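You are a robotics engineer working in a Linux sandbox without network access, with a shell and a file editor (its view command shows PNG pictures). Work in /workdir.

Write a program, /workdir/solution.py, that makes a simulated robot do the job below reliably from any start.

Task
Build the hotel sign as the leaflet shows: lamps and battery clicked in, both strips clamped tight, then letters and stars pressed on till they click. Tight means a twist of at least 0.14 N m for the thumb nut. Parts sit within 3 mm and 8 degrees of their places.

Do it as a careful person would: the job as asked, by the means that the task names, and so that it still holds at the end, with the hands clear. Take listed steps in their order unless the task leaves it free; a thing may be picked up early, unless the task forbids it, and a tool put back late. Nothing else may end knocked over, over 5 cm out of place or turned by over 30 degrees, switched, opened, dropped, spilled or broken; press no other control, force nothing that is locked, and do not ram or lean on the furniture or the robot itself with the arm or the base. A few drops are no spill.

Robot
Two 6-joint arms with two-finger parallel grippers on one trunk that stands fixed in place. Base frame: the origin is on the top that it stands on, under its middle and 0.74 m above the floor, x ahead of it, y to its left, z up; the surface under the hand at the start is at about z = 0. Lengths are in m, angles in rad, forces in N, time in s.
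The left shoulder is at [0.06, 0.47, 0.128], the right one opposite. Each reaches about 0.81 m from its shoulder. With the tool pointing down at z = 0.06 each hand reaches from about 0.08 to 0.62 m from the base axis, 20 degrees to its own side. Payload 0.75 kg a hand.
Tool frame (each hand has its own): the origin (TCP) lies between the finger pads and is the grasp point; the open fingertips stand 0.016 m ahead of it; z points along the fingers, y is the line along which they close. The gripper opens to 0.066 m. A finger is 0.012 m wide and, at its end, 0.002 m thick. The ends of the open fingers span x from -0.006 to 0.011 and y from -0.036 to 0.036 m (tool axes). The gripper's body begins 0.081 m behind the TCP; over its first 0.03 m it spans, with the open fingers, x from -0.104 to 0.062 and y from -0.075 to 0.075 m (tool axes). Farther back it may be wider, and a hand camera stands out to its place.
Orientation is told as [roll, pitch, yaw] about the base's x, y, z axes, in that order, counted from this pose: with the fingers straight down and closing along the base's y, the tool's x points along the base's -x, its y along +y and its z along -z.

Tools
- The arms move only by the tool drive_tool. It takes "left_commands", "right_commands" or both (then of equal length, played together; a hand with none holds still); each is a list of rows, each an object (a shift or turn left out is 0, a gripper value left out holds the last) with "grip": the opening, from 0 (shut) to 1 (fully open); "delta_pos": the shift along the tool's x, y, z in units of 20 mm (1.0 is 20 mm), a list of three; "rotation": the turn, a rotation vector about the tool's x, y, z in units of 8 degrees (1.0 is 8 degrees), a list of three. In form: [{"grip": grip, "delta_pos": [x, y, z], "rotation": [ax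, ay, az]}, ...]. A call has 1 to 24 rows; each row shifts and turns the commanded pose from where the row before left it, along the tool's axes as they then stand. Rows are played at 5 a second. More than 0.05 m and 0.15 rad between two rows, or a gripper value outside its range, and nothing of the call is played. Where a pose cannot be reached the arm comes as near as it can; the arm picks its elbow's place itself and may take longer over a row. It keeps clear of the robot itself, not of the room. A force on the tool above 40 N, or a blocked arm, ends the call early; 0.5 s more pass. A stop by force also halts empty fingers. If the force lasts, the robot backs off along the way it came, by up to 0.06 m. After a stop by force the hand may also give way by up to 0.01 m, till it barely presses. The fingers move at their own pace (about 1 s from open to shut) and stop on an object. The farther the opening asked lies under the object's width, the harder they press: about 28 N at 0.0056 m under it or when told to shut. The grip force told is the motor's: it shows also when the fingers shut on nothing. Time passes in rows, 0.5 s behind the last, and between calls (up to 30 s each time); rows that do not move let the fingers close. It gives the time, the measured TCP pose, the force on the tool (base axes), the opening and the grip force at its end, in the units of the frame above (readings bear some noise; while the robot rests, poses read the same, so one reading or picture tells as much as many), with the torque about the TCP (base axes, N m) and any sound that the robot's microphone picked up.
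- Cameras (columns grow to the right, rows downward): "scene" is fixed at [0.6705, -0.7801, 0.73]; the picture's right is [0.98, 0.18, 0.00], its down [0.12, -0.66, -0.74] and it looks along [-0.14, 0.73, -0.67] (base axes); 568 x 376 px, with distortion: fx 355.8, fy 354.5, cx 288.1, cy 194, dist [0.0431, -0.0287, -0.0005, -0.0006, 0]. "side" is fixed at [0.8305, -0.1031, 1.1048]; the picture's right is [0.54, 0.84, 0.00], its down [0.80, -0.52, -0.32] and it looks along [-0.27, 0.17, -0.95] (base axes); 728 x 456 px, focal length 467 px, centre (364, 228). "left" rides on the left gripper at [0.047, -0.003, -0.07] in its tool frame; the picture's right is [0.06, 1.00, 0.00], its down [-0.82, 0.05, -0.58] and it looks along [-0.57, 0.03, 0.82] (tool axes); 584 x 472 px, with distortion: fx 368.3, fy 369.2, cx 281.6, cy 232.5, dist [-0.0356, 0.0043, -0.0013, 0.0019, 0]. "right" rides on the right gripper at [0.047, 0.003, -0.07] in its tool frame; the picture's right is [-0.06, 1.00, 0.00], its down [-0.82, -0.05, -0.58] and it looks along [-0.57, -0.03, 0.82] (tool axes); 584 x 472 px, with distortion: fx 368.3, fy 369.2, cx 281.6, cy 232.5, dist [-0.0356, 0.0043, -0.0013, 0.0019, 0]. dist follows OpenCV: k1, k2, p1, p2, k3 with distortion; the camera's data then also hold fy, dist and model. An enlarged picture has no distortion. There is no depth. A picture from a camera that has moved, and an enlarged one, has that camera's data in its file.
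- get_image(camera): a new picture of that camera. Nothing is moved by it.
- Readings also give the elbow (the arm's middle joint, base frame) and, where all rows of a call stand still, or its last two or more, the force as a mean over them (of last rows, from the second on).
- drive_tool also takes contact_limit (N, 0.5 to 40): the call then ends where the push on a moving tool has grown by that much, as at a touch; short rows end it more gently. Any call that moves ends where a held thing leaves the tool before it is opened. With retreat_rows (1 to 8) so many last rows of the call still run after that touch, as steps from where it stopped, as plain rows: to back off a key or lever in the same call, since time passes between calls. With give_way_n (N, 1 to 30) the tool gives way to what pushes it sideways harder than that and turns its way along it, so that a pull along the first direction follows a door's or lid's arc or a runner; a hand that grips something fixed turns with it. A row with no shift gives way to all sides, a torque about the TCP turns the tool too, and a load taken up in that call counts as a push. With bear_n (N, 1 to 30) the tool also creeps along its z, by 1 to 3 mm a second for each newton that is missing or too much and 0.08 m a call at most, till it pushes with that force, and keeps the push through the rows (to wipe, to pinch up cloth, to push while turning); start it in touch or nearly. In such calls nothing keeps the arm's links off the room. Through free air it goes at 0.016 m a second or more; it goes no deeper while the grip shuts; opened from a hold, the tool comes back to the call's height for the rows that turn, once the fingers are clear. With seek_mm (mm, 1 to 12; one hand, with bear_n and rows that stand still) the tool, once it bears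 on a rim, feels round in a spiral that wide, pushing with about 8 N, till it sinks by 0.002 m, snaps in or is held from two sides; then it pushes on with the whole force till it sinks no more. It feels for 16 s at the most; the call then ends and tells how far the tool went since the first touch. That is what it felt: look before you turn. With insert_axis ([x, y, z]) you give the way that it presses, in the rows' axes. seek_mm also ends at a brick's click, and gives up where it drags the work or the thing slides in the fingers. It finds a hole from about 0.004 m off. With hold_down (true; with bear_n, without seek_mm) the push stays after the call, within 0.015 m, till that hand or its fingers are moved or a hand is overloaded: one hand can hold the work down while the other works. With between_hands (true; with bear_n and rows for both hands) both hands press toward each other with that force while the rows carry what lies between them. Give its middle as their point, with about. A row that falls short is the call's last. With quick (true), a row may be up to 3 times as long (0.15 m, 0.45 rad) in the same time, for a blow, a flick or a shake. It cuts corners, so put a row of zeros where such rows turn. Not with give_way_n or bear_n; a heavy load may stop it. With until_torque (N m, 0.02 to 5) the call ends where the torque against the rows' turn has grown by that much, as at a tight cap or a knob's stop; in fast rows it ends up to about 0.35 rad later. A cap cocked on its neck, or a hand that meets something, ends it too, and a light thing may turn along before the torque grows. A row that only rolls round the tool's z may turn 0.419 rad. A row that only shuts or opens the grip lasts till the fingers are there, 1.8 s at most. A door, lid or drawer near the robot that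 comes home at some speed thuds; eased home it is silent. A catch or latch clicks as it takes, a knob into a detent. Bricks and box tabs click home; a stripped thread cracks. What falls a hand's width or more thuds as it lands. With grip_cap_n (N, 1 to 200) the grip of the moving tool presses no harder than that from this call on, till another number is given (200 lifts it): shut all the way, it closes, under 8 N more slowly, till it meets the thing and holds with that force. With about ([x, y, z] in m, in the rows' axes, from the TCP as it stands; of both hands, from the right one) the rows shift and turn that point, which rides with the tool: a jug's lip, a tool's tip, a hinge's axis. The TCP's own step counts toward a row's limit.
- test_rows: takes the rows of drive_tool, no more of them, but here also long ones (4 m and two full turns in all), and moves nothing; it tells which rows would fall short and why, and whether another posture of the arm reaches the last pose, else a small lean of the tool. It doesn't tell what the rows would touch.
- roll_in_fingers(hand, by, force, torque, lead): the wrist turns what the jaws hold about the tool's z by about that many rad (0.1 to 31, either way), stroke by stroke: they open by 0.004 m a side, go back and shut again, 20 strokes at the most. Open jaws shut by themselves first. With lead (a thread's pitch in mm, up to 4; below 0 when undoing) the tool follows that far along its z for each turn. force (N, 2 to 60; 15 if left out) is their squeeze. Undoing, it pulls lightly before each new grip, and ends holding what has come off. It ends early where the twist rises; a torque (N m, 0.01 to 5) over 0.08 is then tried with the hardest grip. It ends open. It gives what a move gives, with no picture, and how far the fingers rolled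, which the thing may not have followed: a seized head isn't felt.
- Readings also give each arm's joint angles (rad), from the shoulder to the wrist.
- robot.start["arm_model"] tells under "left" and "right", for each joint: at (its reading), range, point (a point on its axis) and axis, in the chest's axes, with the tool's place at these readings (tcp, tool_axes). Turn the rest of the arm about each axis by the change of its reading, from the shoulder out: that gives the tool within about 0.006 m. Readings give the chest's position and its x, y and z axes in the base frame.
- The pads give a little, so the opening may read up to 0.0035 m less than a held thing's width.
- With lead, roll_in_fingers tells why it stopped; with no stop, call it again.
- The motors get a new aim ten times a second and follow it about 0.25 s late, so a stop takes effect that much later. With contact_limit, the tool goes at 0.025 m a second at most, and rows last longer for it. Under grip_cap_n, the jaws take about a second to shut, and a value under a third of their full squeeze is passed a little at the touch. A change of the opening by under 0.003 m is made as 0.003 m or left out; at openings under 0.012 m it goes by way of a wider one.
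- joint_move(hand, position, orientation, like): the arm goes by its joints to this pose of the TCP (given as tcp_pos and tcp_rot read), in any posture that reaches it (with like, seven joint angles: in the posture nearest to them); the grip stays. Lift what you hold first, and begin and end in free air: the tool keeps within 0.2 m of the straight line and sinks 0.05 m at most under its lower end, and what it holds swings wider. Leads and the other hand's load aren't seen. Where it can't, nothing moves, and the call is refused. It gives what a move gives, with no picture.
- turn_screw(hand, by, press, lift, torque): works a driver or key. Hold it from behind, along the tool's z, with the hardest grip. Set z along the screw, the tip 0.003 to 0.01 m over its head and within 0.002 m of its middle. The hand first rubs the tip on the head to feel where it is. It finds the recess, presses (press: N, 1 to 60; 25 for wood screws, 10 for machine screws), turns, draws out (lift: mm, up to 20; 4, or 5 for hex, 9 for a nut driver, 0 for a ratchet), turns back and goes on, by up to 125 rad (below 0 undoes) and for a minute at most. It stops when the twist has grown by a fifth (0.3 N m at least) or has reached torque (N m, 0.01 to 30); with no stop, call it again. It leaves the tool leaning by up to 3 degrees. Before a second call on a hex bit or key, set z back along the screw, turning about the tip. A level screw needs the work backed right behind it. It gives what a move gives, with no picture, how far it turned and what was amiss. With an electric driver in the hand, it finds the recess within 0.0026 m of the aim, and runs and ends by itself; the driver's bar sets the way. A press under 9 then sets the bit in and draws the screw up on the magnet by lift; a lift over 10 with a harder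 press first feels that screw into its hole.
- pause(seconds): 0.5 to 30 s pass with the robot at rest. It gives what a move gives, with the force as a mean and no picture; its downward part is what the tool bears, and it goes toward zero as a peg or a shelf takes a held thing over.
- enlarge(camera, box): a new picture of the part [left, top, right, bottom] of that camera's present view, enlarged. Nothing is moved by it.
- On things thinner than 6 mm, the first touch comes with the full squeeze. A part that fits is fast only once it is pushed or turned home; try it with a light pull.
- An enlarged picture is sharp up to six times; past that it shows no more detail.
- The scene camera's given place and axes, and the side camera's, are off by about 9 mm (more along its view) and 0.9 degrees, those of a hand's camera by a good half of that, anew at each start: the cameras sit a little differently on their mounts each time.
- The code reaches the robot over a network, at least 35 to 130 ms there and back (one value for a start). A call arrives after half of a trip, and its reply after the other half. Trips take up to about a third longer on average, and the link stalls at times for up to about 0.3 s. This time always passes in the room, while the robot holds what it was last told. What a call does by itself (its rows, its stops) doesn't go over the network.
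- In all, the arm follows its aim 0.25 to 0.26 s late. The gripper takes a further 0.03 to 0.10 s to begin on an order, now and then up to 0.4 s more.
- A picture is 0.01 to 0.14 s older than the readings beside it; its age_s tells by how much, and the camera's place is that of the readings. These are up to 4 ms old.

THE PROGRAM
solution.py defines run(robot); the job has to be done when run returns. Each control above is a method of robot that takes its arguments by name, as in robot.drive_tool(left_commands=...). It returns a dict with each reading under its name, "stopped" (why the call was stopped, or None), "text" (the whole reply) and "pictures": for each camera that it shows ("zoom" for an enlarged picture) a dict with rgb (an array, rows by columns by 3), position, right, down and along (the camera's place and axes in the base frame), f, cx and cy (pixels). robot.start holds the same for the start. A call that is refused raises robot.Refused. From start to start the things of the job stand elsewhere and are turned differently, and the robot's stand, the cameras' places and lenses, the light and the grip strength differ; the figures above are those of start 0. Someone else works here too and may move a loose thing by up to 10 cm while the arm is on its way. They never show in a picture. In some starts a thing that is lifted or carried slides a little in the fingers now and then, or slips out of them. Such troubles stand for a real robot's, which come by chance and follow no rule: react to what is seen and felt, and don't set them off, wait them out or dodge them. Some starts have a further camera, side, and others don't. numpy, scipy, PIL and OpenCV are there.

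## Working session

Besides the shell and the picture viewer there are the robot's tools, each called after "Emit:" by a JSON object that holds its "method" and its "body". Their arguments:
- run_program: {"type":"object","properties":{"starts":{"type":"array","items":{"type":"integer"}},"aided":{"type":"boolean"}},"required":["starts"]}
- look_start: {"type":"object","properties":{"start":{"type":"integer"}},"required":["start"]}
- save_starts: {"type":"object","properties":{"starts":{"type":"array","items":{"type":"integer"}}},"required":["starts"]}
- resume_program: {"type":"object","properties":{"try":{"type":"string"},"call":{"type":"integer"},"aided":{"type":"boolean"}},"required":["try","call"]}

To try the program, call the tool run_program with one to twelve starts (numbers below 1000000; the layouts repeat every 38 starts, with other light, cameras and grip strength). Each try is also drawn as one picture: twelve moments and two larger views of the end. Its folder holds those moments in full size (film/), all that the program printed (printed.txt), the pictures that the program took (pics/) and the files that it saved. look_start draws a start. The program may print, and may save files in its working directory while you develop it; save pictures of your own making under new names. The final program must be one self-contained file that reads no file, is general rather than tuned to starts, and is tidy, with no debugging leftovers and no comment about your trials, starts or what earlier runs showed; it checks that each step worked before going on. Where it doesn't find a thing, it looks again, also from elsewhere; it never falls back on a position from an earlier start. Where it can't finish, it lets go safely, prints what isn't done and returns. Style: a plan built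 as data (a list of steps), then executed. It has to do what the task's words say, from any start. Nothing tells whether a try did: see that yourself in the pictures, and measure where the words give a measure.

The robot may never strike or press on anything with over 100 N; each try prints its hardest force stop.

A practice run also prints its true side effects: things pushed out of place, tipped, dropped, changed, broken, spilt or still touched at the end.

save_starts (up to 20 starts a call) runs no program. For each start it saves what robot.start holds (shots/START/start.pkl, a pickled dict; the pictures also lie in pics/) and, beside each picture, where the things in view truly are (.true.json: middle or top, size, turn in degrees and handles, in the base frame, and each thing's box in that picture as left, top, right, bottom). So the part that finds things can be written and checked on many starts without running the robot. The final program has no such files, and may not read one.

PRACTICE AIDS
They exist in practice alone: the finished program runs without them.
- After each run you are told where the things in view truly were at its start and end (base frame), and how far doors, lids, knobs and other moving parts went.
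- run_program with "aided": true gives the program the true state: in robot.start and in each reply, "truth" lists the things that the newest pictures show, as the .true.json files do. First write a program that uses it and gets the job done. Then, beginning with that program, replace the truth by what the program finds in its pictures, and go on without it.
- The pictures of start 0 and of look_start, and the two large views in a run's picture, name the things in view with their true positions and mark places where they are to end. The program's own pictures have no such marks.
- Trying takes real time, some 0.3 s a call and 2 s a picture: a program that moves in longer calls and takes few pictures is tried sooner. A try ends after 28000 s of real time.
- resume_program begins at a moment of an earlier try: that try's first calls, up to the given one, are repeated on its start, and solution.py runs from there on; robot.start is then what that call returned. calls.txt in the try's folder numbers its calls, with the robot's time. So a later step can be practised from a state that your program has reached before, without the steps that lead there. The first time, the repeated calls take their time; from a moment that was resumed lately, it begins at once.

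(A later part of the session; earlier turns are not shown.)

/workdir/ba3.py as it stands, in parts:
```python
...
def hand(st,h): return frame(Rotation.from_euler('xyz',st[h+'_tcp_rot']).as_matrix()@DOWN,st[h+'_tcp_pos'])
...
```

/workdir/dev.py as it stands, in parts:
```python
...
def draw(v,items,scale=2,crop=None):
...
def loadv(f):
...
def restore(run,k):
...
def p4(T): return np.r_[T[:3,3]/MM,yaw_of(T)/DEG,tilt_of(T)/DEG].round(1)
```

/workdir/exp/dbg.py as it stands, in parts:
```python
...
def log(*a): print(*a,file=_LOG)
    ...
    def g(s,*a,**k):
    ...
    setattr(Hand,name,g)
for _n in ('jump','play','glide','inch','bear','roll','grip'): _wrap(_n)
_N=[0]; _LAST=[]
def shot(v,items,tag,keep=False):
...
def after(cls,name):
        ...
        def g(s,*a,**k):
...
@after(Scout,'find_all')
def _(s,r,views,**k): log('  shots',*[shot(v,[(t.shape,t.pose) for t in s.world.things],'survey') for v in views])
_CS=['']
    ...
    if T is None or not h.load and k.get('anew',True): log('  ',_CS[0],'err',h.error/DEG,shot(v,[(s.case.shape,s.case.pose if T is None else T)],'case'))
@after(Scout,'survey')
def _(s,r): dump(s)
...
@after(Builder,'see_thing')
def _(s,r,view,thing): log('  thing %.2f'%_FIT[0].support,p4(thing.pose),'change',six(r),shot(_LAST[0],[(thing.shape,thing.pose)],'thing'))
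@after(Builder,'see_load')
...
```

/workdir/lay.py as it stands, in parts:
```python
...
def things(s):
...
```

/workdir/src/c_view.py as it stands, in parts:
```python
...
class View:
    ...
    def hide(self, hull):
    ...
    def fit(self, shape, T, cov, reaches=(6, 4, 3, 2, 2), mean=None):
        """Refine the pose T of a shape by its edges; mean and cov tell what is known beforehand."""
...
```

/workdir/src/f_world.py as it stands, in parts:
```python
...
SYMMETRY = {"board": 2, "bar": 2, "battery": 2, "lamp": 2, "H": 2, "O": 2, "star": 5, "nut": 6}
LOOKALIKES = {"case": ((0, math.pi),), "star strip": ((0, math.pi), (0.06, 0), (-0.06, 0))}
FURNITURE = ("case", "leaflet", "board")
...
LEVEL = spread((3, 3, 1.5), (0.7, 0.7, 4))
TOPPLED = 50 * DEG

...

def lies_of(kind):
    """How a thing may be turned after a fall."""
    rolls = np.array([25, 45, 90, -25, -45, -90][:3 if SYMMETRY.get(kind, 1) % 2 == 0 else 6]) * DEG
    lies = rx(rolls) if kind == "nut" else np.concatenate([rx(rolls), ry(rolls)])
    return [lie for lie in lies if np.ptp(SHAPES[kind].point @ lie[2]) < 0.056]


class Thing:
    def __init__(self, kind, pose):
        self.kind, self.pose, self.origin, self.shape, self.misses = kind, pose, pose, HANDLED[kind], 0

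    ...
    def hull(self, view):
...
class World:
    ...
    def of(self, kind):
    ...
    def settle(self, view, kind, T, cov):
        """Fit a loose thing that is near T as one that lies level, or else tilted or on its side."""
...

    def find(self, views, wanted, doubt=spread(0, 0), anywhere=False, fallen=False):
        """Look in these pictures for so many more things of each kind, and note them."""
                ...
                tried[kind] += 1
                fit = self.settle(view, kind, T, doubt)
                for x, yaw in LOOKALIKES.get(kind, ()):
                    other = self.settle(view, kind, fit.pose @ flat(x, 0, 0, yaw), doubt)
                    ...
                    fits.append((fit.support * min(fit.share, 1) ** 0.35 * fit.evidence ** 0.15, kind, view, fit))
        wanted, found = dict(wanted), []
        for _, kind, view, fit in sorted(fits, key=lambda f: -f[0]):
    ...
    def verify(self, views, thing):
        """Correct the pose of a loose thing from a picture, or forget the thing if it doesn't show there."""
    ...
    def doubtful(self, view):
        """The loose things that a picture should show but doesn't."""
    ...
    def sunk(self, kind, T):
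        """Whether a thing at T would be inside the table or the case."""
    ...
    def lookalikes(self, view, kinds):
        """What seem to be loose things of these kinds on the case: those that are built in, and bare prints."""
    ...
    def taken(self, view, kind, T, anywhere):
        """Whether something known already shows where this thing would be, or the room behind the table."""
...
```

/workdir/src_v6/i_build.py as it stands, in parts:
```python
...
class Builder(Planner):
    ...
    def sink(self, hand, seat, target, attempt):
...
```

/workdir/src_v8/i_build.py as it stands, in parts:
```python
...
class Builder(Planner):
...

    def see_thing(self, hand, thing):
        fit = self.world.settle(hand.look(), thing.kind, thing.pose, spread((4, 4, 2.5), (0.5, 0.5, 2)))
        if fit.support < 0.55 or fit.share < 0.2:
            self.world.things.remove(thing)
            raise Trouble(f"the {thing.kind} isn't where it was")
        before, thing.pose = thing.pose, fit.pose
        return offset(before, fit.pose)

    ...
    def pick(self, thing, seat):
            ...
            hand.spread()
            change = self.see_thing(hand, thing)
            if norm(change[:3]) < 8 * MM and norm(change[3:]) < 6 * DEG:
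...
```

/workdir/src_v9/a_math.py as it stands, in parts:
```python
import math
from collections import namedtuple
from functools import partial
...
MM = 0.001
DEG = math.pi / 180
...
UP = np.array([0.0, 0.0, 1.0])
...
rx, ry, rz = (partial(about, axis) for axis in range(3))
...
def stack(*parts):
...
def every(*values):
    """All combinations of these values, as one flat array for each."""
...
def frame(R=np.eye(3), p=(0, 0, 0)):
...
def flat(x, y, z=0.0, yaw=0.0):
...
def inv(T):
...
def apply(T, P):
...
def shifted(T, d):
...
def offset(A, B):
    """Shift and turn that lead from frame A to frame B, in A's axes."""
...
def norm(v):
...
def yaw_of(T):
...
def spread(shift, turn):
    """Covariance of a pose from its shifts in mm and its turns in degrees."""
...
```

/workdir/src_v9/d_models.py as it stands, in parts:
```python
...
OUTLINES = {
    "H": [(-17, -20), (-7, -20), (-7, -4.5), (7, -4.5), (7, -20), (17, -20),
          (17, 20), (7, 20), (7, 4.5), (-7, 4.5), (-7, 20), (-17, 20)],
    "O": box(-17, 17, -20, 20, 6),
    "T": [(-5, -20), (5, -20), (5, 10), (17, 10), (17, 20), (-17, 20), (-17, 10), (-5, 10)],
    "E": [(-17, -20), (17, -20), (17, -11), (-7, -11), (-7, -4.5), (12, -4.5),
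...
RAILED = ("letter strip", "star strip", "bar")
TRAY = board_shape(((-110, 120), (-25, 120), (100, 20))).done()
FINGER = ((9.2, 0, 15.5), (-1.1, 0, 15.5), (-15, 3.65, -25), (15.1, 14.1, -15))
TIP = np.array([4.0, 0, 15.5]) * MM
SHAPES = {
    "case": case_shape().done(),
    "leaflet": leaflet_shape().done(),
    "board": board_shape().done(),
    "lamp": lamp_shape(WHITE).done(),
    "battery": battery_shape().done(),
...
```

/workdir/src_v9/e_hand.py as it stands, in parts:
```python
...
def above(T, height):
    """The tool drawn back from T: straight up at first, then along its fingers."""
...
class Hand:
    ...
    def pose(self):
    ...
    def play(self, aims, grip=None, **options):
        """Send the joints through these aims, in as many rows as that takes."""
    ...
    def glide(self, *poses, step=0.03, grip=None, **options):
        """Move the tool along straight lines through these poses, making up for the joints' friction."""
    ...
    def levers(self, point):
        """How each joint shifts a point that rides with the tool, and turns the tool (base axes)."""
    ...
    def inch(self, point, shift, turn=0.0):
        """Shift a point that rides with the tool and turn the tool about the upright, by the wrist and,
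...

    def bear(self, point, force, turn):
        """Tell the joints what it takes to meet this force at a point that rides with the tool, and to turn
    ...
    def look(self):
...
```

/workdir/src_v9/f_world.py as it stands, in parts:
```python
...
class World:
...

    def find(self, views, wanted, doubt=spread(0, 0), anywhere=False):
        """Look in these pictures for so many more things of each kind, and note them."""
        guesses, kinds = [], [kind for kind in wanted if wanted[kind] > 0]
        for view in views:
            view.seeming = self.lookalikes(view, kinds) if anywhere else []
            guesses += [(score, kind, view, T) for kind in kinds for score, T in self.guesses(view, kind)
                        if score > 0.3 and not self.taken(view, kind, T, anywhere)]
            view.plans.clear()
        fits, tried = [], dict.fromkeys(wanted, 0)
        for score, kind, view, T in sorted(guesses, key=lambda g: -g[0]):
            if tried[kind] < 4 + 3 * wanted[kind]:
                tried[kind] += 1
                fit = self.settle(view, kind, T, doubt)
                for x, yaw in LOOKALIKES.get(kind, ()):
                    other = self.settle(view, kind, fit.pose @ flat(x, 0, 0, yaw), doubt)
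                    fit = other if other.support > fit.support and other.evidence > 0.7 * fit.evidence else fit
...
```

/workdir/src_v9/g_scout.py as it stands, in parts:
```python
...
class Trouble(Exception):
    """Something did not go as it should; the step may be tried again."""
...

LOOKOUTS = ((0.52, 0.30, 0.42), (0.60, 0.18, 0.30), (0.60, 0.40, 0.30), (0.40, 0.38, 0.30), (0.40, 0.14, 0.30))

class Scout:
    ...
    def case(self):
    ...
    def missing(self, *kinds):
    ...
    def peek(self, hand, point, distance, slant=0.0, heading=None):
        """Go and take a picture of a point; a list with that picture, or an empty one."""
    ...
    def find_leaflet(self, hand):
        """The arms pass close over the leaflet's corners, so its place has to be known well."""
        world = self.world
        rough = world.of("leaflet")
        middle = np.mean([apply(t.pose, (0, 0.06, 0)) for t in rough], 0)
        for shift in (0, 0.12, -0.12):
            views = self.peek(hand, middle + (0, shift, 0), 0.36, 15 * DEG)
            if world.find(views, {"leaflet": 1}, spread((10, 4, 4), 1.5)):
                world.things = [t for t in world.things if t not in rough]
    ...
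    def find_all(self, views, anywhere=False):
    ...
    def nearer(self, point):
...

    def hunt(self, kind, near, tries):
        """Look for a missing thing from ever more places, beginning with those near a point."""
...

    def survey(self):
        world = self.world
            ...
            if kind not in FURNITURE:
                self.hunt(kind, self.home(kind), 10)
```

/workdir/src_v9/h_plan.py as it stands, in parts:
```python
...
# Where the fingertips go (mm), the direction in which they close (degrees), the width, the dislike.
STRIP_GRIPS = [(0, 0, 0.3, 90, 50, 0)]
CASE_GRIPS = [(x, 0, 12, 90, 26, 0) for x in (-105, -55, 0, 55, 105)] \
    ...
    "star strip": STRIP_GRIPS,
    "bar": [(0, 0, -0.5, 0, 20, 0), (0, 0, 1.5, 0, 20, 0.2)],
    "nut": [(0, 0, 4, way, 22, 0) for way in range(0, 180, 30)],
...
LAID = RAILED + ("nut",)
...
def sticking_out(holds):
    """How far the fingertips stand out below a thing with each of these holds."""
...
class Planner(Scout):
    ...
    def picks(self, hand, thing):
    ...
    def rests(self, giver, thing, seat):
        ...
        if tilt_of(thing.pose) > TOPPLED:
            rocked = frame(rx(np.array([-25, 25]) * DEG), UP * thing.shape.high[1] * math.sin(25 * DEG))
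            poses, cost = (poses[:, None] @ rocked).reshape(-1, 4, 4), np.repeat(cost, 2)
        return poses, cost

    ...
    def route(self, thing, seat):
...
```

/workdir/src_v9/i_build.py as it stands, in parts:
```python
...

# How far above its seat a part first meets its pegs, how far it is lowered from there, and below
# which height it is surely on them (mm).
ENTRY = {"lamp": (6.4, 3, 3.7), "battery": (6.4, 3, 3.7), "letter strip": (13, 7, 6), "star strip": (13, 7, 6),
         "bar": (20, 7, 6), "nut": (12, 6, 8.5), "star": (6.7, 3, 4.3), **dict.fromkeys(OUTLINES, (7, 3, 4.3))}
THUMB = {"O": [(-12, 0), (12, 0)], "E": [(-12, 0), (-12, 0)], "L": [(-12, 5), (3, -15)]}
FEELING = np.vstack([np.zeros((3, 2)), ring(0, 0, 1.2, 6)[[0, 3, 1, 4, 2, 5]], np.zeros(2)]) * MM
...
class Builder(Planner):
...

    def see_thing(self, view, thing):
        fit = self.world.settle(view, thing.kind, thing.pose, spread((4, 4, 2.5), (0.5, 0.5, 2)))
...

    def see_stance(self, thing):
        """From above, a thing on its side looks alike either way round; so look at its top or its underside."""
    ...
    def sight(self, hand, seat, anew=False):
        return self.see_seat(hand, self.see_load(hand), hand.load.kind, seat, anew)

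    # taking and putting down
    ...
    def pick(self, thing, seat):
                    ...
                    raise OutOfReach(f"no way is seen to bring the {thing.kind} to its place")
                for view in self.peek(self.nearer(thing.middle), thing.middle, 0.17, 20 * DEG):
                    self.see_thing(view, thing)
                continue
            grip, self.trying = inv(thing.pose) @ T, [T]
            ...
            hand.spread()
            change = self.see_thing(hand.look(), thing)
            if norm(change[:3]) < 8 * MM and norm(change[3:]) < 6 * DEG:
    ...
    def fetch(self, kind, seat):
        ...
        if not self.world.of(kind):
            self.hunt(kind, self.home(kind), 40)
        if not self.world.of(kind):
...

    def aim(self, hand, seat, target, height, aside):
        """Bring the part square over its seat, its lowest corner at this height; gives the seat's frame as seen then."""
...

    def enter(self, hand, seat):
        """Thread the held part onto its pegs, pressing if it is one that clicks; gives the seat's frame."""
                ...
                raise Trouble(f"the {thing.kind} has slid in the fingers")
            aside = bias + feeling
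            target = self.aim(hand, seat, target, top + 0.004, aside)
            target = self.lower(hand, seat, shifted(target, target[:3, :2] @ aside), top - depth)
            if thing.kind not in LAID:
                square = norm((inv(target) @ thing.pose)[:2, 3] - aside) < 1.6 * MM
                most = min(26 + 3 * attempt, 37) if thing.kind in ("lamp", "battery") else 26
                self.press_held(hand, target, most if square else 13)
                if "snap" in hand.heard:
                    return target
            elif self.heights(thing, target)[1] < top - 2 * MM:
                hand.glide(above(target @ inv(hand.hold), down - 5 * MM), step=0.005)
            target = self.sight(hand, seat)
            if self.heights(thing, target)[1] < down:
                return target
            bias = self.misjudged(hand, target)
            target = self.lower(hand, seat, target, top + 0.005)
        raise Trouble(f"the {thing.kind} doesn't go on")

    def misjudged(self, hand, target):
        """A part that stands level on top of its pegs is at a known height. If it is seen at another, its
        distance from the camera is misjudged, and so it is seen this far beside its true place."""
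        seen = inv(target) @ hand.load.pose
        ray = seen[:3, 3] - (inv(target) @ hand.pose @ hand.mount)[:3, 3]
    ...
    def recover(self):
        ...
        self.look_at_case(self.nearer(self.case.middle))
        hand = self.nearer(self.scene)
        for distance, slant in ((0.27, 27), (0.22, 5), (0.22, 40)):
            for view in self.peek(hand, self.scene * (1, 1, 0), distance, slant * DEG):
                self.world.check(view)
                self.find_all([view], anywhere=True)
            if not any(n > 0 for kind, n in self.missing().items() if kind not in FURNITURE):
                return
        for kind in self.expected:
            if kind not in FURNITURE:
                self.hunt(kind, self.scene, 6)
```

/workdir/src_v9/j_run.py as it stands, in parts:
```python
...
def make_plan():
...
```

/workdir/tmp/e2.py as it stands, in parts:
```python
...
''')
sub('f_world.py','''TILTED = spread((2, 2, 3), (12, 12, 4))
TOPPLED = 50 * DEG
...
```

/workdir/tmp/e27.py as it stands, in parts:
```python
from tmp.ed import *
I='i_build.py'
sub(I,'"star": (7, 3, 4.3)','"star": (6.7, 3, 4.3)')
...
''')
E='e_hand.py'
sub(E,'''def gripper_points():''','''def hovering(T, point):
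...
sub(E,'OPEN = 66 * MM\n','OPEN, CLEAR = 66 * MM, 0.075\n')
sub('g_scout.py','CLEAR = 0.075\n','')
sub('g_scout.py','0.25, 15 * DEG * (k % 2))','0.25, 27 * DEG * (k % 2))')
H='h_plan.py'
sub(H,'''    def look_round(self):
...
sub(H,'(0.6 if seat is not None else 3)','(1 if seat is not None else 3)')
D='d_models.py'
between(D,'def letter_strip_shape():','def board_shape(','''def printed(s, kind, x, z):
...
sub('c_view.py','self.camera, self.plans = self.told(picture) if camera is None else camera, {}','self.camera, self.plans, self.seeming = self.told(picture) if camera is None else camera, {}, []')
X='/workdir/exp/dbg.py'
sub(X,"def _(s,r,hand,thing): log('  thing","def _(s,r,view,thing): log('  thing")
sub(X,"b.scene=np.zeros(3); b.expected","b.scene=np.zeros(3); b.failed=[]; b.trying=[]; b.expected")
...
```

View /workdir/tmp/m.png

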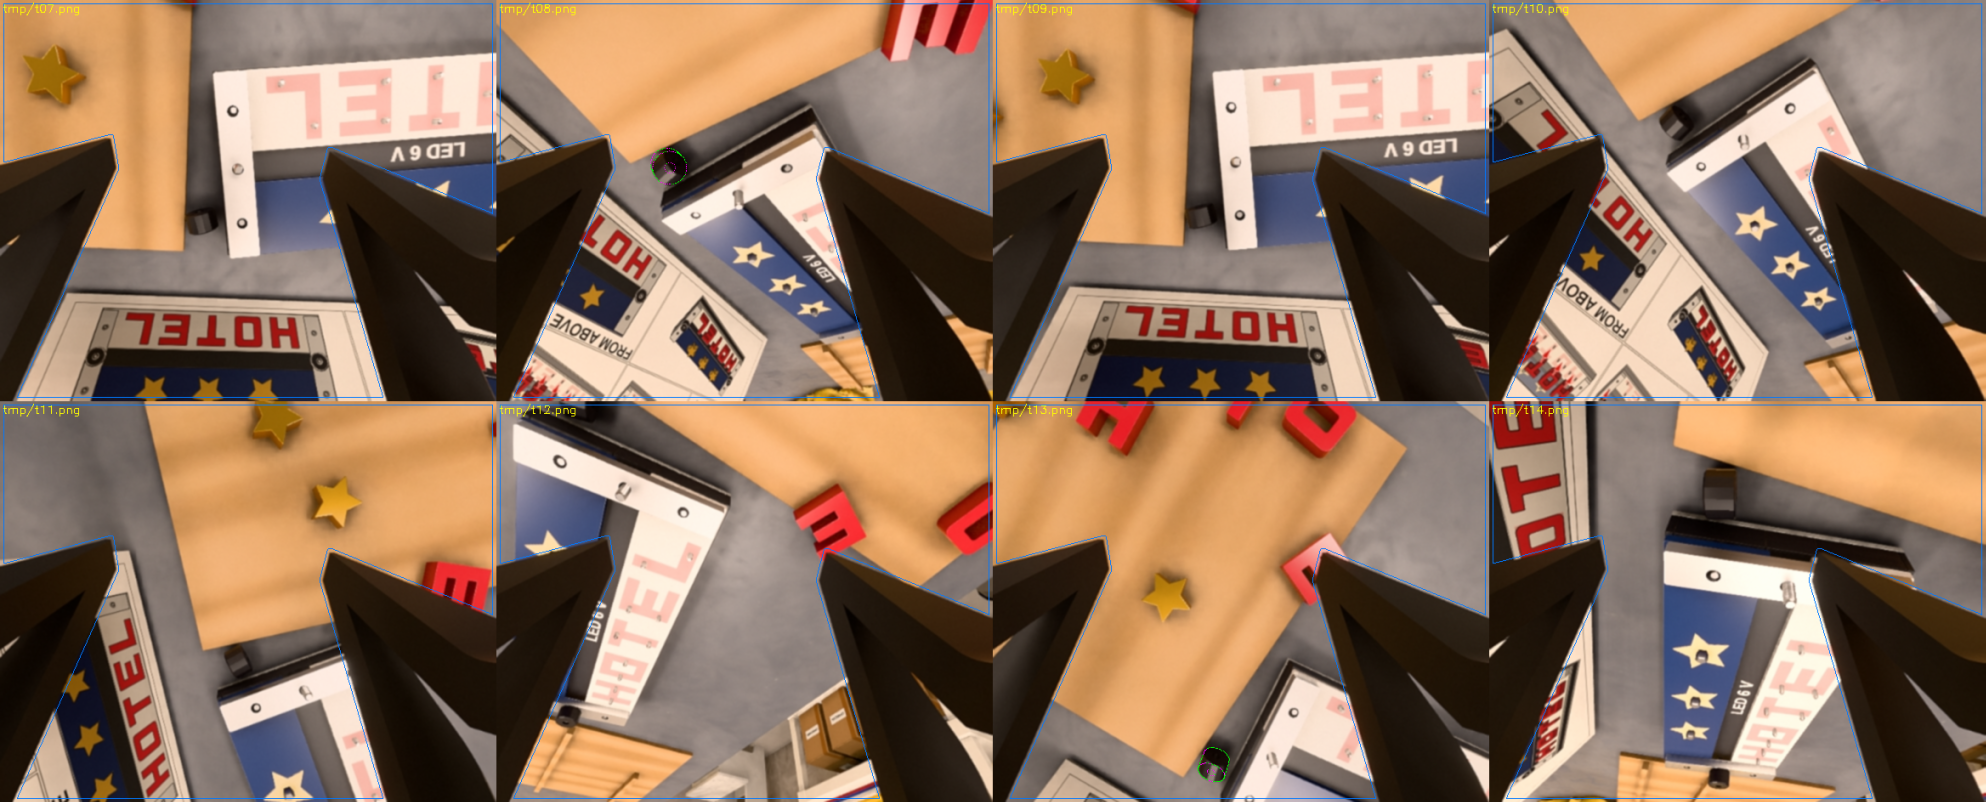

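```bash
cd /workdir && export PYTHONPATH=$PYTHONPATH:. && cat > tmp/e3.py <<'EOF'
from tmp.ed import *
between('f_world.py','def lies_of(kind):','class Thing:','''def lies_of(kind):
    """How a thing may be turned after a fall."""
    rolls = np.array((90,) if kind == "nut" else (25, 48) if kind in RAILED[:2] else (40, 90)) * DEG
    rolls = np.r_[rolls, -rolls] if SYMMETRY.get(kind, 1) % 2 else rolls
    lies = rx(rolls) if kind == "nut" else np.concatenate([rx(rolls), ry(rolls)])
    return [lie for lie in lies if np.ptp(SHAPES[kind].point @ lie[2]) < 0.056]


''')
between('f_world.py','    def find(self, views','                fit = self.settle(view, kind, T, doubt)','''    def find(self, views, wanted, doubt=spread(0, 0), anywhere=False):
        """Look in these pictures for so many more things of each kind, and note them. What may lie
        anywhere may have fallen, also onto the case."""
        guesses, kinds = [], [kind for kind in wanted if wanted[kind] > 0]
        for view in views:
            view.seeming = self.lookalikes(view, kinds) if anywhere else []
            guesses += [(score, kind, fallen, view, T) for kind in kinds for fallen in range(1 + anywhere)
                        for score, T in self.guesses(view, kind, fallen=fallen)
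                        if score > 0.3 and not self.taken(view, kind, T, anywhere)]
            view.plans.clear()
        fits, tried = [], Counter()
        for score, kind, fallen, view, T in sorted(guesses, key=lambda g: -g[0]):
            if tried[kind, fallen] < 4 + 3 * wanted[kind]:
                tried[kind, fallen] += 1
''')
sub('f_world.py','''                fit = self.settle(view, kind, T, doubt)
                for x, yaw in LOOKALIKES''','''                fit = self.settle(view, kind, T, doubt + fallen * spread(4, 2))
                for x, yaw in LOOKALIKES''')
sub('a_math.py','from collections import namedtuple','from collections import Counter, namedtuple')
sub('g_scout.py','''        world = self.world
        world.find(views, self.missing("board"), spread((3, 3, 1), 1))
''','''        world = self.world
        for view in views:
            for leaflet in world.of("leaflet"):
                view.hide(leaflet.hull(view))
        world.find(views, self.missing("board"), spread((3, 3, 1), 1))
''')
EOF
python3 tmp/e3.py; cat > tmp/t28.py <<'EOF'
from dev import *
import sys
def test(run,step,kind,ns,drop=1):
    b=restore(run,step); w=b.world
    old=w.of(kind)[:drop]
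    w.things=[t for t in w.things if t not in old]
    ims=[]
    for n in ns:
        fs=glob.glob('runs/%s/v%03d*.pkl'%(run,n))
        v,poses=loadv(fs[0]); t0=time.time()
        known=list(w.things)
        b.find_all([v],True)
        out=[t for t in w.things if t not in known]
        print(n,fs[0][-12:],'%.1fs'%(time.time()-t0),[(o.kind,'%.2f/%.2f'%(o.fit.support,o.fit.share),p4(o.pose)) for o in out])
        ims.append(draw(v,[(o.shape,o.pose) for o in out],1))
        for o in out: w.things.remove(o)
    return ims
ims=test('027_start8',9,'star strip',range(104,111))
ims+=test('027_start16',14,'nut',range(189,197))
for i,im in enumerate(ims): cv2.imwrite('tmp/t%02d.png'%i,im)
EOF
python3 tmp/t28.py; python3 mont.py tmp/m.png 5 0.68 tmp/t0[0-9].png tmp/t1[0-4].png
```

```text
104 104_case.pkl 10.8s [('star strip', '0.60/0.81', array([487.9, -76.2,   7.5,  91.1,  58.4]))]
105 5_survey.pkl 10.9s [('star strip', '0.75/0.98', array([479.1, -75.5,  34.2, -90.1,  51.1]))]
106 6_survey.pkl 6.8s [('star strip', '0.78/0.73', array([478.1, -74.2,  36.5, -89.9,  51.4]))]
107 7_survey.pkl 10.1s [('star strip', '0.74/0.89', array([479. , -75.7,  34.9, -90.2,  50.8]))]
108 8_survey.pkl 8.5s [('star strip', '0.88/0.75', array([478. , -74. ,  35.6, -90. ,  51.1]))]
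109 9_survey.pkl 16.9s []
110 0_survey.pkl 15.3s []
189 9_survey.pkl 0.6s []
190 0_survey.pkl 0.3s []
191 1_survey.pkl 0.6s []
192 2_survey.pkl 0.6s [('nut', '0.63/1.18', array([405.6, 124.2,  10.2,  -0.2,  79.3]))]
193 3_survey.pkl 0.4s [('nut', '0.62/1.00', array([404.8, 123.2,   9.9,   0.1,  79. ]))]
194 4_survey.pkl 0.2s []
195 5_survey.pkl 0.4s [('nut', '0.74/1.00', array([393.9, 105.3,   5.7, 106.6,  90.6]))]
196 _trouble.pkl 0.2s []
```

View /workdir/tmp/m.png

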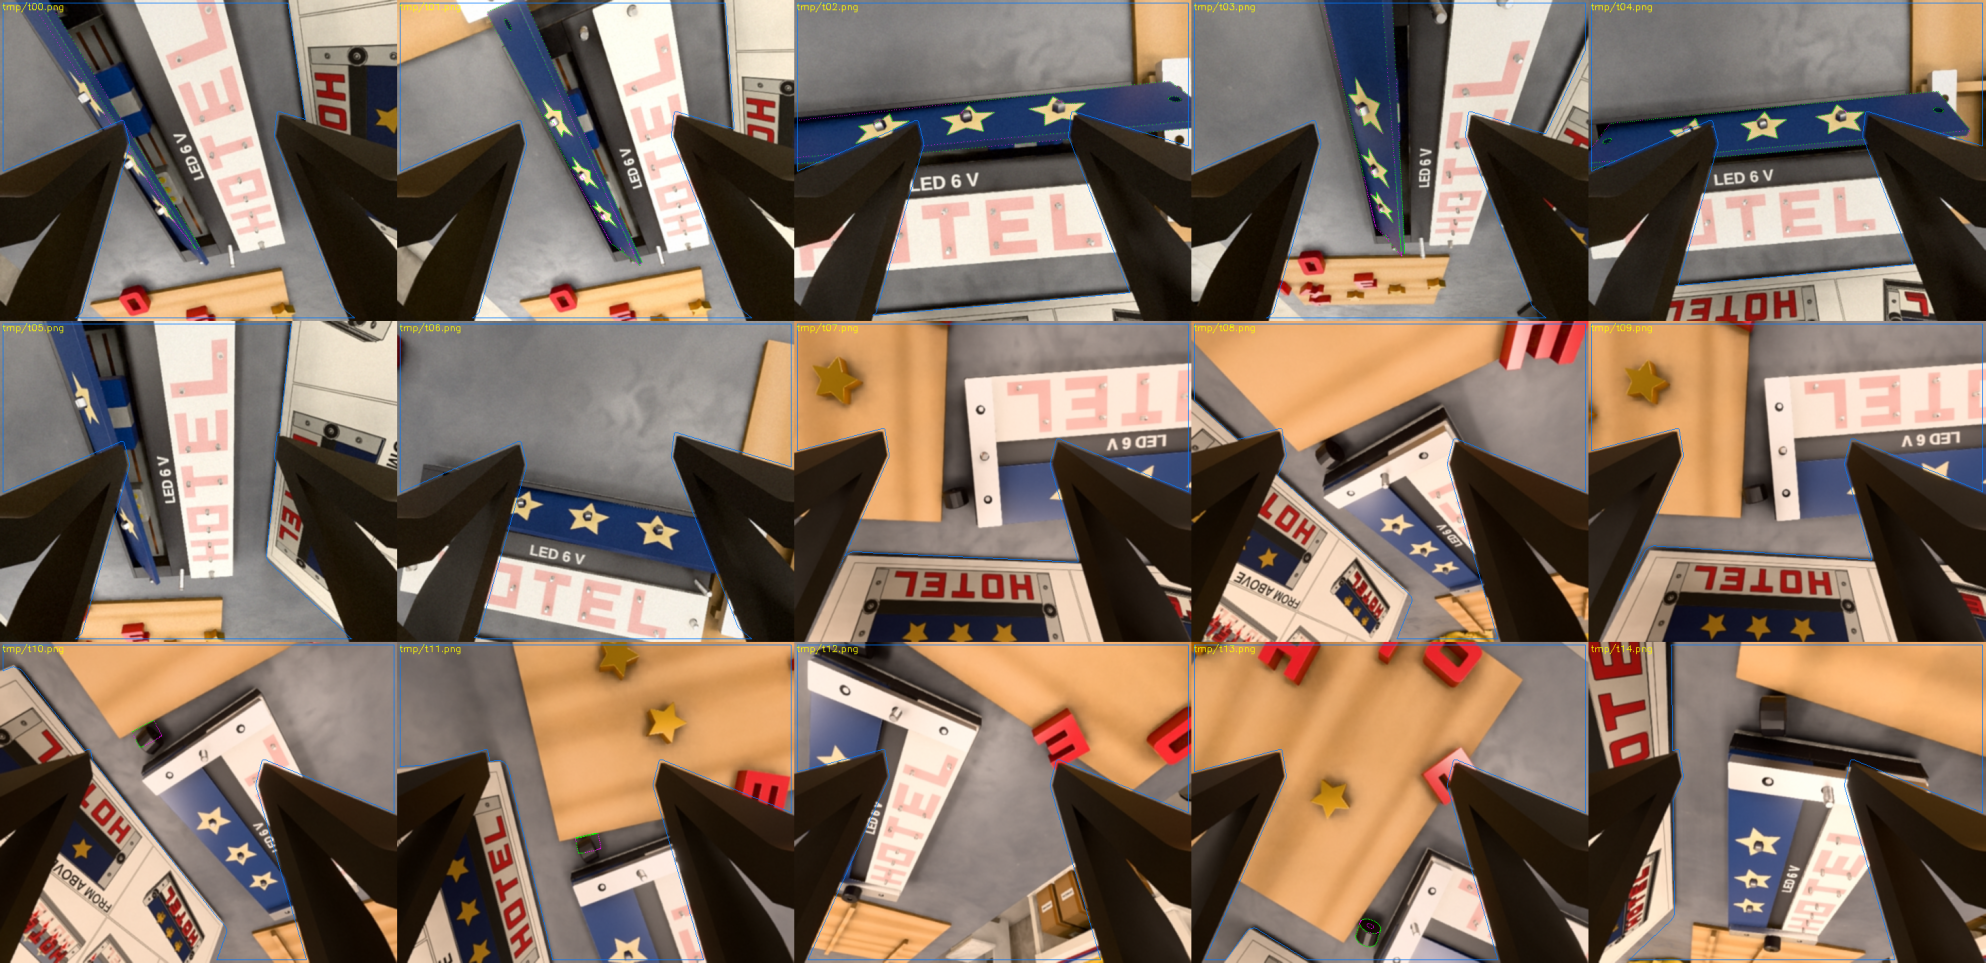

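```bash
cd /workdir && export PYTHONPATH=$PYTHONPATH:. && cat > tmp/e4.py <<'EOF'
from tmp.ed import *
sub('f_world.py','TOPPLED = 50 * DEG','TOPPLED = 60 * DEG')
between('f_world.py','        fits, tried = [], Counter()','        wanted, found = dict(wanted), []','''        fits, tried = [], Counter()
        for score, kind, fallen, view, T in sorted(guesses, key=lambda g: -g[0]):
            if tried[kind, fallen] < 4 + 3 * wanted[kind]:
                tried[kind, fallen] += 1
                fit = self.settle(view, kind, T, doubt + fallen * spread(4, 2))
                for x, yaw in LOOKALIKES.get(kind, ()) * (not fallen or fit.support > 0.55):
                    other = self.settle(view, kind, fit.pose @ flat(x, 0, 0, yaw), doubt)
                    fit = other if other.support > fit.support and other.evidence > 0.7 * fit.evidence else fit
                whole = fit.share > 0.3 if kind in FURNITURE else fit.share > 0.6 and not self.sunk(kind, fit.pose)
                if fit.support > 0.6 and whole:
                    fits.append((fit.support * min(fit.share, 1) ** 0.35 * fit.evidence ** 0.15, kind, view, fit))
''')
# scout
sub('g_scout.py','LOOKOUTS = ((0.52, 0.30, 0.42), (0.60, 0.18, 0.30), (0.60, 0.40, 0.30), (0.40, 0.38, 0.30), (0.40, 0.14, 0.30))',
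 '''LOOKOUTS = ((0.52, 0.30, 0.42), (0.60, 0.18, 0.30), (0.60, 0.40, 0.30), (0.53, 0.50, 0.33), (0.40, 0.38, 0.30),
            (0.40, 0.14, 0.30))''')
between('g_scout.py','    def hunt(self, kind, near, tries):','    def survey(self):','''    def confirm(self, thing):
        """Look at a thing from near by; tells whether it is there."""
        distance = 0.15 + norm(thing.shape.high)
        return self.world.verify(self.peek(self.nearer(thing.middle), thing.middle, distance, 20 * DEG), thing)

    def seek(self, place, distance, slant, anywhere):
        """Look at a place for missing things. What is no longer seen there, or is seen anew, gets a closer look."""
        world = self.world
        for view in self.peek(self.nearer(place), place, distance, slant):
            for thing in world.doubtful(view) * anywhere:
                self.confirm(thing)
            known = list(world.things)
            self.find_all([view], anywhere)
            for thing in [t for t in world.things if t not in known]:
                self.confirm(thing)

    def hunt(self, kind, near, tries, anywhere):
        """Look for a missing thing from ever more places, beginning with those near a point."""
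        places = [np.r_[near[:2], 0]] + list(stack(*every((0.3, 0.42, 0.54, 0.66), np.arange(-0.54, 0.55, 0.12)), 0))
        for k, place in enumerate(sorted(places, key=lambda p: norm(p - places[0]))[:tries]):
            if self.missing(kind)[kind] > 0:
                self.seek(place, 0.25, 27 * DEG * (k % 2), anywhere)

    def home(self, kind):
        """The middle of the board on which a kind is handed out."""
        kin = [t.origin[:3, 3] for t in self.world.things if (t.kind in ON_TRAY) == (kind in ON_TRAY)]
        places = [t.pose[:3, 3] for t in self.world.of("board")] or [self.case.pose[:3, 3]]
        return max(places, key=lambda place: sum(norm(p - place) < 0.18 for p in kin))

''')
sub('g_scout.py','self.hunt(kind, self.home(kind), 10)','self.hunt(kind, self.home(kind), 10, False)')
sub('d_models.py','''TRAY = board_shape''','''ON_TRAY = RAILED + ("battery", "nut")
TRAY = board_shape''')
# plan
sub('h_plan.py','STRIP_GRIPS = [(0, 0, 0.3, 90, 50, 0)]','STRIP_GRIPS = [(0, 0, -3, 90, 50, 0), (0, 0, 0.3, 90, 50, 1)]')
sub('h_plan.py','"bar": [(0, 0, -0.5, 0, 20, 0), (0, 0, 1.5, 0, 20, 0.2)],','"bar": [(0, 0, -2.5, 0, 20, 0), (0, 0, -0.5, 0, 20, 0.4), (0, 0, 1.5, 0, 20, 0.8)],')
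sub('h_plan.py','''            rocked = frame(rx(np.array([-25, 25]) * DEG), UP * thing.shape.high[1] * math.sin(25 * DEG))
            poses, cost = (poses[:, None] @ rocked).reshape(-1, 4, 4), np.repeat(cost, 2)
''','''            rocked = frame(np.array([turn(angle * DEG) for turn in (rx, ry) for angle in (-25, 25)]))
            rocked = shifted(rocked, -apply(rocked, thing.shape.point)[..., 2:].min(1) * UP)
            poses, cost = (poses[:, None] @ rocked).reshape(-1, 4, 4), np.repeat(cost, len(rocked))
''')
# hand
sub('e_hand.py','''    def bear(self, point, force, turn):''','''    def sink(self, point, depth):
        """Lower a point that rides with the tool by the shoulder alone; so it keeps to one arc, whatever it meets."""
        step, aims = -depth / self.levers(point)[2, 1], np.tile(self.aim, (3, 1))
        aims[:, 1] = self.q[1] + self.lag[int(step > 0), 1] + (0, step, step)
        return self.play(aims)

    def bear(self, point, force, turn):''')
# build
between('i_build.py','# How far above its seat','THUMB =','''# How far above its seat a part first meets its pegs, how far it is lowered from there, and below
# which height it is surely on them (mm).
ENTRY = {"lamp": (6.4, 4, 3.7), "battery": (6.4, 4, 3.7), "letter strip": (13, 7, 8), "star strip": (13, 7, 8),
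         "bar": (20, 7, 6), "nut": (10.3, 8, 7.2), "star": (6.7, 4, 4.3), **dict.fromkeys(OUTLINES, (7, 4, 4.3))}
''')
between('i_build.py','    def see_thing(self, view, thing):','    def see_stance','''    def see_thing(self, hand, thing):
        before = thing.pose
        if not self.world.verify([hand.look()], thing):
            raise Trouble(f"the {thing.kind} isn't where it was")
        return offset(before, thing.pose)

''')
sub('i_build.py','''                for view in self.peek(self.nearer(thing.middle), thing.middle, 0.17, 20 * DEG):
                    self.see_thing(view, thing)
                continue''','''                if not self.confirm(thing):
                    raise Trouble(f"the {thing.kind} isn't where it seemed to be")
                continue''')
sub('i_build.py','self.see_thing(hand.look(), thing)','self.see_thing(hand, thing)',0)
sub('i_build.py','''        return self.see_seat(hand, self.see_load(hand), hand.load.kind, seat, anew)
''','''        target = self.see_seat(hand, self.see_load(hand), hand.load.kind, seat, anew)
        hand.load.pose = hand.pose @ hand.hold
        return target
''')
sub('i_build.py','self.hunt(kind, self.home(kind), 40)','self.hunt(kind, self.home(kind), 41, True)')
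between('i_build.py','    def aim(self, hand, seat, target, height, aside):','    def enter(self, hand, seat):','''    def clearance(self, thing, target):
        return self.heights(thing, target)[0] - ENTRY[thing.kind][0] * MM

    def aim(self, hand, seat, target, aside):
        """Bring the part to where it comes down square on its pegs as the shoulder sinks; gives the
        seat's frame as seen then."""
        thing = hand.load
        for _ in range(6):
            middle, free = thing.pose[:3, 3], self.clearance(thing, target)
            arc, wanted = hand.levers(middle)[:3, 1], free if 1.5 * MM < free < 9 * MM else 5 * MM
            miss = np.r_[(apply(target, np.r_[aside, 0]) - middle + wanted * arc / arc[2])[:2], wanted - free]
            turn = -yaw_of(inv(target) @ thing.pose) * (thing.kind != "nut")
            if norm(miss) + abs(turn) * norm(thing.shape.high) * 0.7 < 0.65 * MM:
                break
            hand.inch(middle, miss, turn)
            target = self.sight(hand, seat)
        return target

''')
between('i_build.py','            aside = bias + feeling','        raise Trouble(f"the {thing.kind} doesn\'t go on")','''            aside = bias + feeling
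            target = self.aim(hand, seat, target, aside)
            hand.sink(thing.pose[:3, 3], self.heights(thing, target)[1] - top + depth)
            target = self.sight(hand, seat)
            if thing.kind not in LAID:
                square = norm((inv(target) @ thing.pose)[:2, 3] - aside) < 1.6 * MM
                most = min(26 + 3 * attempt, 37) if thing.kind in ("lamp", "battery") else 26
                self.press_held(hand, target, most if square else 13)
                if "snap" in hand.heard:
                    return target
            elif self.heights(thing, target)[1] < top - 2 * MM:
                height = max(down - 6 * MM, sticking_out(inv(hand.hold)[None])[0] - MM)
                hand.glide(above(target @ inv(hand.hold), height), step=0.005)
            else:
                hand.sink(thing.pose[:3, 3], 3 * MM)
            target = self.sight(hand, seat)
            if self.heights(thing, target)[1] < down:
                return target
            bias = self.misjudged(hand, target)
            hand.sink(thing.pose[:3, 3], self.clearance(thing, target) - 5 * MM)
            target = self.sight(hand, seat)
''')
between('i_build.py','        hand = self.nearer(self.scene)\n        for distance, slant in ((0.27, 27)','','''        for distance, slant in ((0.27, 27), (0.22, 5), (0.22, 40)):
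            self.seek(self.scene * (1, 1, 0), distance, slant * DEG, True)
            if not any(n > 0 for kind, n in self.missing().items() if kind not in FURNITURE):
                return
        for kind in self.expected:
            if kind not in FURNITURE:
                self.hunt(kind, self.scene, 6, True)
''')
sub('/workdir/exp/dbg.py',"'roll','grip')","'roll','grip','sink')")
sub('/workdir/exp/dbg.py',"def _(s,r,view,thing): log('  thing","def _(s,r,hand,thing): log('  thing")
sub('/workdir/exp/dbg.py',"def _(s,r,views,**k): log('  shots'","def _(s,r,views,*a,**k): log('  shots'")
sub('/workdir/exp/dbg.py',"@after(Scout,'survey')","""@after(Scout,'confirm')
def _(s,r,thing): log('  confirm',thing.kind,r,'%.2f'%_FIT[0].support,p4(thing.pose),shot(_LAST[0],[(thing.shape,thing.pose)],'confirm'))
@after(Scout,'survey')""")
EOF
python3 tmp/e4.py && cat > tmp/t29.py <<'EOF'
from dev import *
b=restore('027_start8',9); w=b.world
t=w.of('star strip')[0]
v,poses=loadv(glob.glob('runs/027_start8/v108*.pkl')[0])
w.things.remove(t); t0=time.time(); b.find_all([v],True); print(time.time()-t0)
t=w.of('star strip')[0]; print(p4(t.pose), p4(b.case.pose))
for h in b.hands:
    T,o,wd,c=b.picks(h,t); print(h.name,len(T),np.sort(c)[:5])
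print(b.route(t,b.case.pose@make_plan()[9].arguments[1]))
EOF
python3 tmp/t29.py; cat tmp/plan.py
```

```text
from dev import *
import resource
def load(run):
    n=int(run.split('start')[1])%38; b=Builder(FakeRobot(n)); d=pk(f'runs/{run}/world.pkl')
    for k,T,tr in d['things']:
        b.world.things.append(Thing(k,T))
        if tr: b.world.things[-1].shape=TRAY
    b.calibration.state[:]=d['state']; b.survey=lambda:None; b.look_round(); return b
def p3(T): return np.round(np.r_[T[:2,3]*1000,yaw_of(T)/DEG]).astype(int).tolist()
def lean(T): return round(math.acos(np.clip(-T[2,2],-1,1))/DEG*(1 if T[2,0]>=0 else -1))
def dry(b,trail):
    out=[]
    def drag(hand,hold,width,path):
        b.case.pose=path[-1]; out.append(f'-{hand.name[0]} w{width*1000:.0f} x{apply(hold,TIP)[0]*1000:.0f} l{lean(hold)} n{len(path)}-> {p3(b.case.pose)}')
    b.drag=drag
    for st in make_plan()[1:-1]:
        t=time.process_time()
        if st.skill is Builder.bring:
            out.append(f'\n  BRING {p3(b.case.pose)}'); trail.append(b.case.pose); b.bring(*st.arguments); out.append('(%.0fs)\n   '%(time.process_time()-t))
        elif st.skill is Builder.tighten:
            c=[b.spindle(h,b.case.pose@st.arguments[1],b.world.relief()) for h in b.hands]; k=int(np.argmin([x[1] for x in c])); out.append('spin %s%d/%.1f;'%('lr'[k],len(c[k][0]),c[k][1]))
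        else:
            kind,seat=st.arguments
            if not b.world.of(kind): out.append(f'no {kind};'); continue
            th=min(b.world.of(kind),key=lambda t:min(e.grip(t.middle) for e in b.ease.values())); msg=kind.replace(' strip','S')
            for _ in range(4):
                hand,T,op=b.route(th,b.case.pose@seat)
                if not hand: msg+=' NOWAY'; break
                hold=inv(th.pose)@T
                c,_,pose,turn=b.onward(hand,th,hold[None],np.array([min(holds_of(GRIPS[kind])[1],key=lambda x:abs(x+0.012-op))]),np.zeros(1),b.case.pose@seat,1.0)
                msg+=f' {hand.name[0]}{lean(T)}'
                if pose is None: msg+=' STUCK'; break
                if turn is not None: msg+='=%.1f'%c+('/e%.2f'%hand.ik(pose@hold)[2] if hand.ik(pose@hold)[2]<0.45 else ''); break
                th.pose=level(pose,b.world.floor(kind,pose)); msg+=">"+("c" if pose[2,3]>0.015 else "")
            b.keep(th,seat); out.append(msg+(' (%.0fs)'%(time.process_time()-t) if time.process_time()-t>8 else '')+';')
    trail.append(b.case.pose)
    return ' '.join(out)
def sketch(b):
    im=np.full((330,520,3),255,np.uint8)
    f=lambda P:np.round(np.c_[(0.65-P[:,1])*400,(0.82-P[:,0])*400]).astype(np.int32)
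    for t in b.world.things:
        cv2.polylines(im,[cv2.convexHull(f(apply(t.pose,t.shape.point)))],True,(0,0,0) if t.kind!='leaflet' else (0,140,255))
    for h in b.hands: cv2.circle(im,tuple(f(h.shoulder[None])[0].tolist()),int(0.58*400),(200,200,200))
    return im,f
if __name__=='__main__':
    ims=[]
    for run in sys.argv[1:]:
        t=time.process_time(); b=load(run); t1=time.process_time()-t; im,f=sketch(b); trail=[]
        print(run,'load %.0f'%t1,dry(b,trail),'\n  cpu %.0f MB %.0f'%(time.process_time()-t,resource.getrusage(resource.RUSAGE_SELF).ru_maxrss/1024),flush=True)
        for T,c in zip(trail[1:],((0,0,255),(0,180,0),(255,0,0))):
            cv2.polylines(im,[cv2.convexHull(f(apply(T,OUTLINE)))],True,c); cv2.circle(im,tuple(f(apply(T,[(0.12,-0.035,0)]))[0].tolist()),3,c,-1)
        cv2.putText(im,run,(5,20),0,0.6,(0,0,0)); cv2.imwrite(f'tmp/plan_{run}.png',im)Traceback (most recent call last):
  File "/workdir/tmp/t29.py", line 5, in <module>
    w.things.remove(t); t0=time.time(); b.find_all([v],True); print(time.time()-t0)
                                        ~~~~~~~~~~^^^^^^^^^^
  File "/workdir/src/g_scout.py", line 154, in find_all
    world.find(views, self.missing(*RAILED[:2]), spread((3, 3, 8), 0), anywhere)
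    ~~~~~~~~~~^^^^^^^^^^^^^^^^^^^^^^^^^^^^^^^^^^^^^^^^^^^^^^^^^^^^^^^^^^^^^^^^^^
  File "/workdir/src/f_world.py", line 211, in find
    for x, yaw in LOOKALIKES.get(kind, ()) * (not fallen or fit.support > 0.55):
                  ~~~~~~~~~~~~~~~~~~~~~~~~~^~~~~~~~~~~~~~~~~~~~~~~~~~~~~~~~~~~~
TypeError: can't multiply sequence by non-int of type 'numpy.bool'
```

```bash
cd /workdir && export PYTHONPATH=$PYTHONPATH:. && python3 - <<'EOF'
from tmp.ed import *
sub('f_world.py','for x, yaw in LOOKALIKES.get(kind, ()) * (not fallen or fit.support > 0.55):','for x, yaw in () if fallen and fit.support < 0.55 else LOOKALIKES.get(kind, ()):')
sub('g_scout.py','for thing in world.doubtful(view) * anywhere:','for thing in world.doubtful(view) if anywhere else ():')
EOF
python3 tmp/t29.py; timeout 500 python3 tmp/plan.py 027_start0 027_start7 027_start16
```

```text
7.6337127685546875
[478.  -74.   35.6 -90.   51.1] [437.9 -54.3   0.  -88.1   0. ]
left 0 []
right 0 []
(None, None, None)
027_start0 load 4 
  BRING [550, 28, 162] -l w26 x-57 l37 n3-> [528, 62, 167] (2s)
    lamp l28=1.6; lamp l15=0.3; lamp l-1=0.0; lamp l21> l28=1.4; 
  BRING [528, 62, 167] -l w21 x132 l8 n5-> [532, 24, -177] -r w21 x132 l22 n11-> [536, -63, -142] -l w21 x-132 l-37 n12-> [476, 9, -104] -l w26 x-104 l15 n5-> [436, -37, -92] (5s)
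    battery r16=0.8; letterS r15=0.2; starS r28=0.6; bar NOWAY; bar r-1=0.0; nut r28>c l22=0.4; spin l29/0.0; nut r22=0.4; spin r29/0.0; 
  BRING [436, -37, -92] -l w50 x-44 l15 n4-> [457, 11, -101] (2s)
    H l10=0.0; O l-35> l8=0.2; T l14=0.3; E l22=0.5; L l22> l33=1.0; star l15=0.2; star l22=0.6; star l28=1.3; 
  cpu 21 MB 244
027_start7 load 4 
  BRING [553, -75, -178] -l w21 x132 l40 n11-> [528, 1, 146] -r w21 x-132 l-28 n15-> [422, -7, 97] (3s)
    lamp l30=2.2; lamp l22=0.4; lamp l8=0.1; lamp l15=0.4; 
  BRING [422, -7, 97] (1s)
    battery r21>c l-15> l0=0.3; letterS r-15>c l22=0.5; starS r21=0.4; bar r8=0.0; bar r22>c l-22=0.8; nut r15=0.2; spin r29/0.0; nut r28>c l-8=0.1; spin l29/0.0; 
  BRING [422, -7, 97] (1s)
    H l15>c r15=0.2; O l28> l33=1.1; T l28=0.6; E l22=0.4; L l-24> l8=0.1; star l28=0.6; star l15=0.2; star l0=0.0; 
  cpu 21 MB 296
027_start16 load 4 
  BRING [514, -68, 146] -r w21 x-132 l37 n5-> [561, -111, 136] -r w21 x-132 l-22 n13-> [461, -39, 99] (3s)
    lamp l-6>c r22=0.4; lamp l8>c r22=0.9; lamp l15=0.4; lamp l28>c r15=0.2; 
  BRING [461, -39, 99] (1s)
    battery r-22>c l-8> l-8=1.5; letterS r22=1.3; starS r8=0.1; bar r8=0.0; bar NOWAY; nut r8=0.0; spin r29/0.0; nut r28>c l8=0.0; spin l29/0.0; 
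  BRING [461, -39, 99] (1s)
    H l-15>c r15=0.2; O l-28>c r22=0.4; T l46=2.1; E l-15> l28=0.7; L l15=1.7; star l-10>c r15=0.2; star l22=1.2; star l8=0.3; 
  cpu 22 MB 297
```

```bash
cd /workdir && export PYTHONPATH=$PYTHONPATH:. && cat > tmp/t30.py <<'EOF'
from dev import *
for run in ('027_start0','027_start16','027_start19','027_start7'):
  for step in (8,9,10,11):
    b=restore(run,step); w=b.world
    kind,seat=make_plan()[step].arguments
    for t in w.of(kind):
        h,T,o=b.route(t,b.case.pose@seat)
        s=''
        if h:
            hold=inv(t.pose)@T
            c,_,pose,turn=b.onward(h,t,hold[None],np.array([o-0.015]),np.zeros(1),b.case.pose@seat,1.0)
            s=(h.name,(apply(hold,TIP)*1000).round(1),'stick %.1f'%(sticking_out(hold[None])[0]*1000),'%.1f'%c,turn is not None)
        print(run,step,kind,p4(t.pose),[len(b.picks(x,t)[0]) for x in b.hands],s)
EOF
python3 tmp/t30.py
```

```text
027_start0 8 letter strip [ 535.1 -345.4   17.8 -179.4    0.2] [0, 80] ('right', array([-1.3,  0. , -1.5]), 'stick 3.4', '0.5', True)
027_start0 9 star strip [ 533.  -426.3   18.2 -179.7    0.1] [0, 44] ('right', array([-1.6, -0. , -1.1]), 'stick 3.5', '1.1', True)
027_start0 10 bar [ 464.4 -282.1   17.6   90.6    0.3] [0, 156] 
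027_start0 10 bar [ 464.9 -228.    16.8   90.6    0.6] [0, 138] 
027_start0 11 bar [ 464.9 -228.    16.8   90.6    0.6] [0, 138] ('right', array([ 0. ,  0. , -2.5]), 'stick 2.5', '0.0', True)
027_start16 8 letter strip [ 529.6 -392.7   16.8  179.9    0. ] [0, 60] ('right', array([ 1.3, -0. , -1.5]), 'stick 3.4', '1.2', True)
027_start16 9 star strip [ 529.4 -474.7   16.8  179.9    0. ] [0, 36] ('right', array([ 0.5, -0. , -2.4]), 'stick 3.2', '0.1', True)
027_start16 10 bar [ 460.4 -276.1   17.3   89.8    0.5] [0, 133] ('right', array([-0. ,  0.5, -1.9]), 'stick 2.7', '0.0', True)
027_start16 10 bar [ 395.4 -325.3   11.9  100.5   15.2] [0, 39] ('right', array([0. , 0.5, 0.1]), 'stick 0.7', '0.0', True)
027_start16 11 bar [ 395.4 -325.3   11.9  100.5   15.2] [0, 39] 
027_start19 8 letter strip [ 527.6 -339.5   16.9  179.9    0.4] [0, 82] ('right', array([ 0.9, -0. , -2. ]), 'stick 3.3', '0.3', True)
027_start19 9 star strip [ 527.9 -422.5   16.4  179.6    0.4] [0, 44] ('right', array([ 0.5, -0. , -2.4]), 'stick 3.2', '0.0', True)
027_start19 10 bar [ 457.8 -275.2   16.6   89.8    0.5] [0, 180] ('right', array([ 0. , -0. , -2.5]), 'stick 2.5', '0.0', True)
027_start19 10 bar [ 456.9 -224.4   11.4   90.2   11.7] [0, 104] ('right', array([-0. , -0. , -2.5]), 'stick 2.5', '0.0', True)
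027_start19 11 bar [ 456.9 -224.4   11.4   90.2   11.7] [0, 95] ('right', array([ 0. ,  0.5, -1.9]), 'stick 2.7', '4.2', False)
027_start7 8 letter strip [ 526.9 -338.1   17.9  179.8    0.6] [0, 82] ('right', array([ 0.5, -0. , -2.4]), 'stick 3.2', '4.4', False)
027_start7 9 star strip [ 527.  -421.9   17.6  179.7    0.6] [0, 64] ('right', array([ 0.9, -0. , -2. ]), 'stick 3.3', '0.4', True)
027_start7 10 bar [ 426.8 -282.    19.2   90.8    0.4] [0, 124] ('right', array([ 0. ,  0.5, -1.9]), 'stick 2.7', '0.0', True)
027_start7 10 bar [ 455.4 -223.4   16.7   89.5    0.6] [0, 128] ('right', array([-0. , -0. , -2.5]), 'stick 2.5', '0.0', True)
027_start7 11 bar [ 455.4 -223.4   16.7   89.5    0.6] [0, 128] ('right', array([-0. , -0.9,  2.5]), 'stick 0.0', '6.4', False)
```

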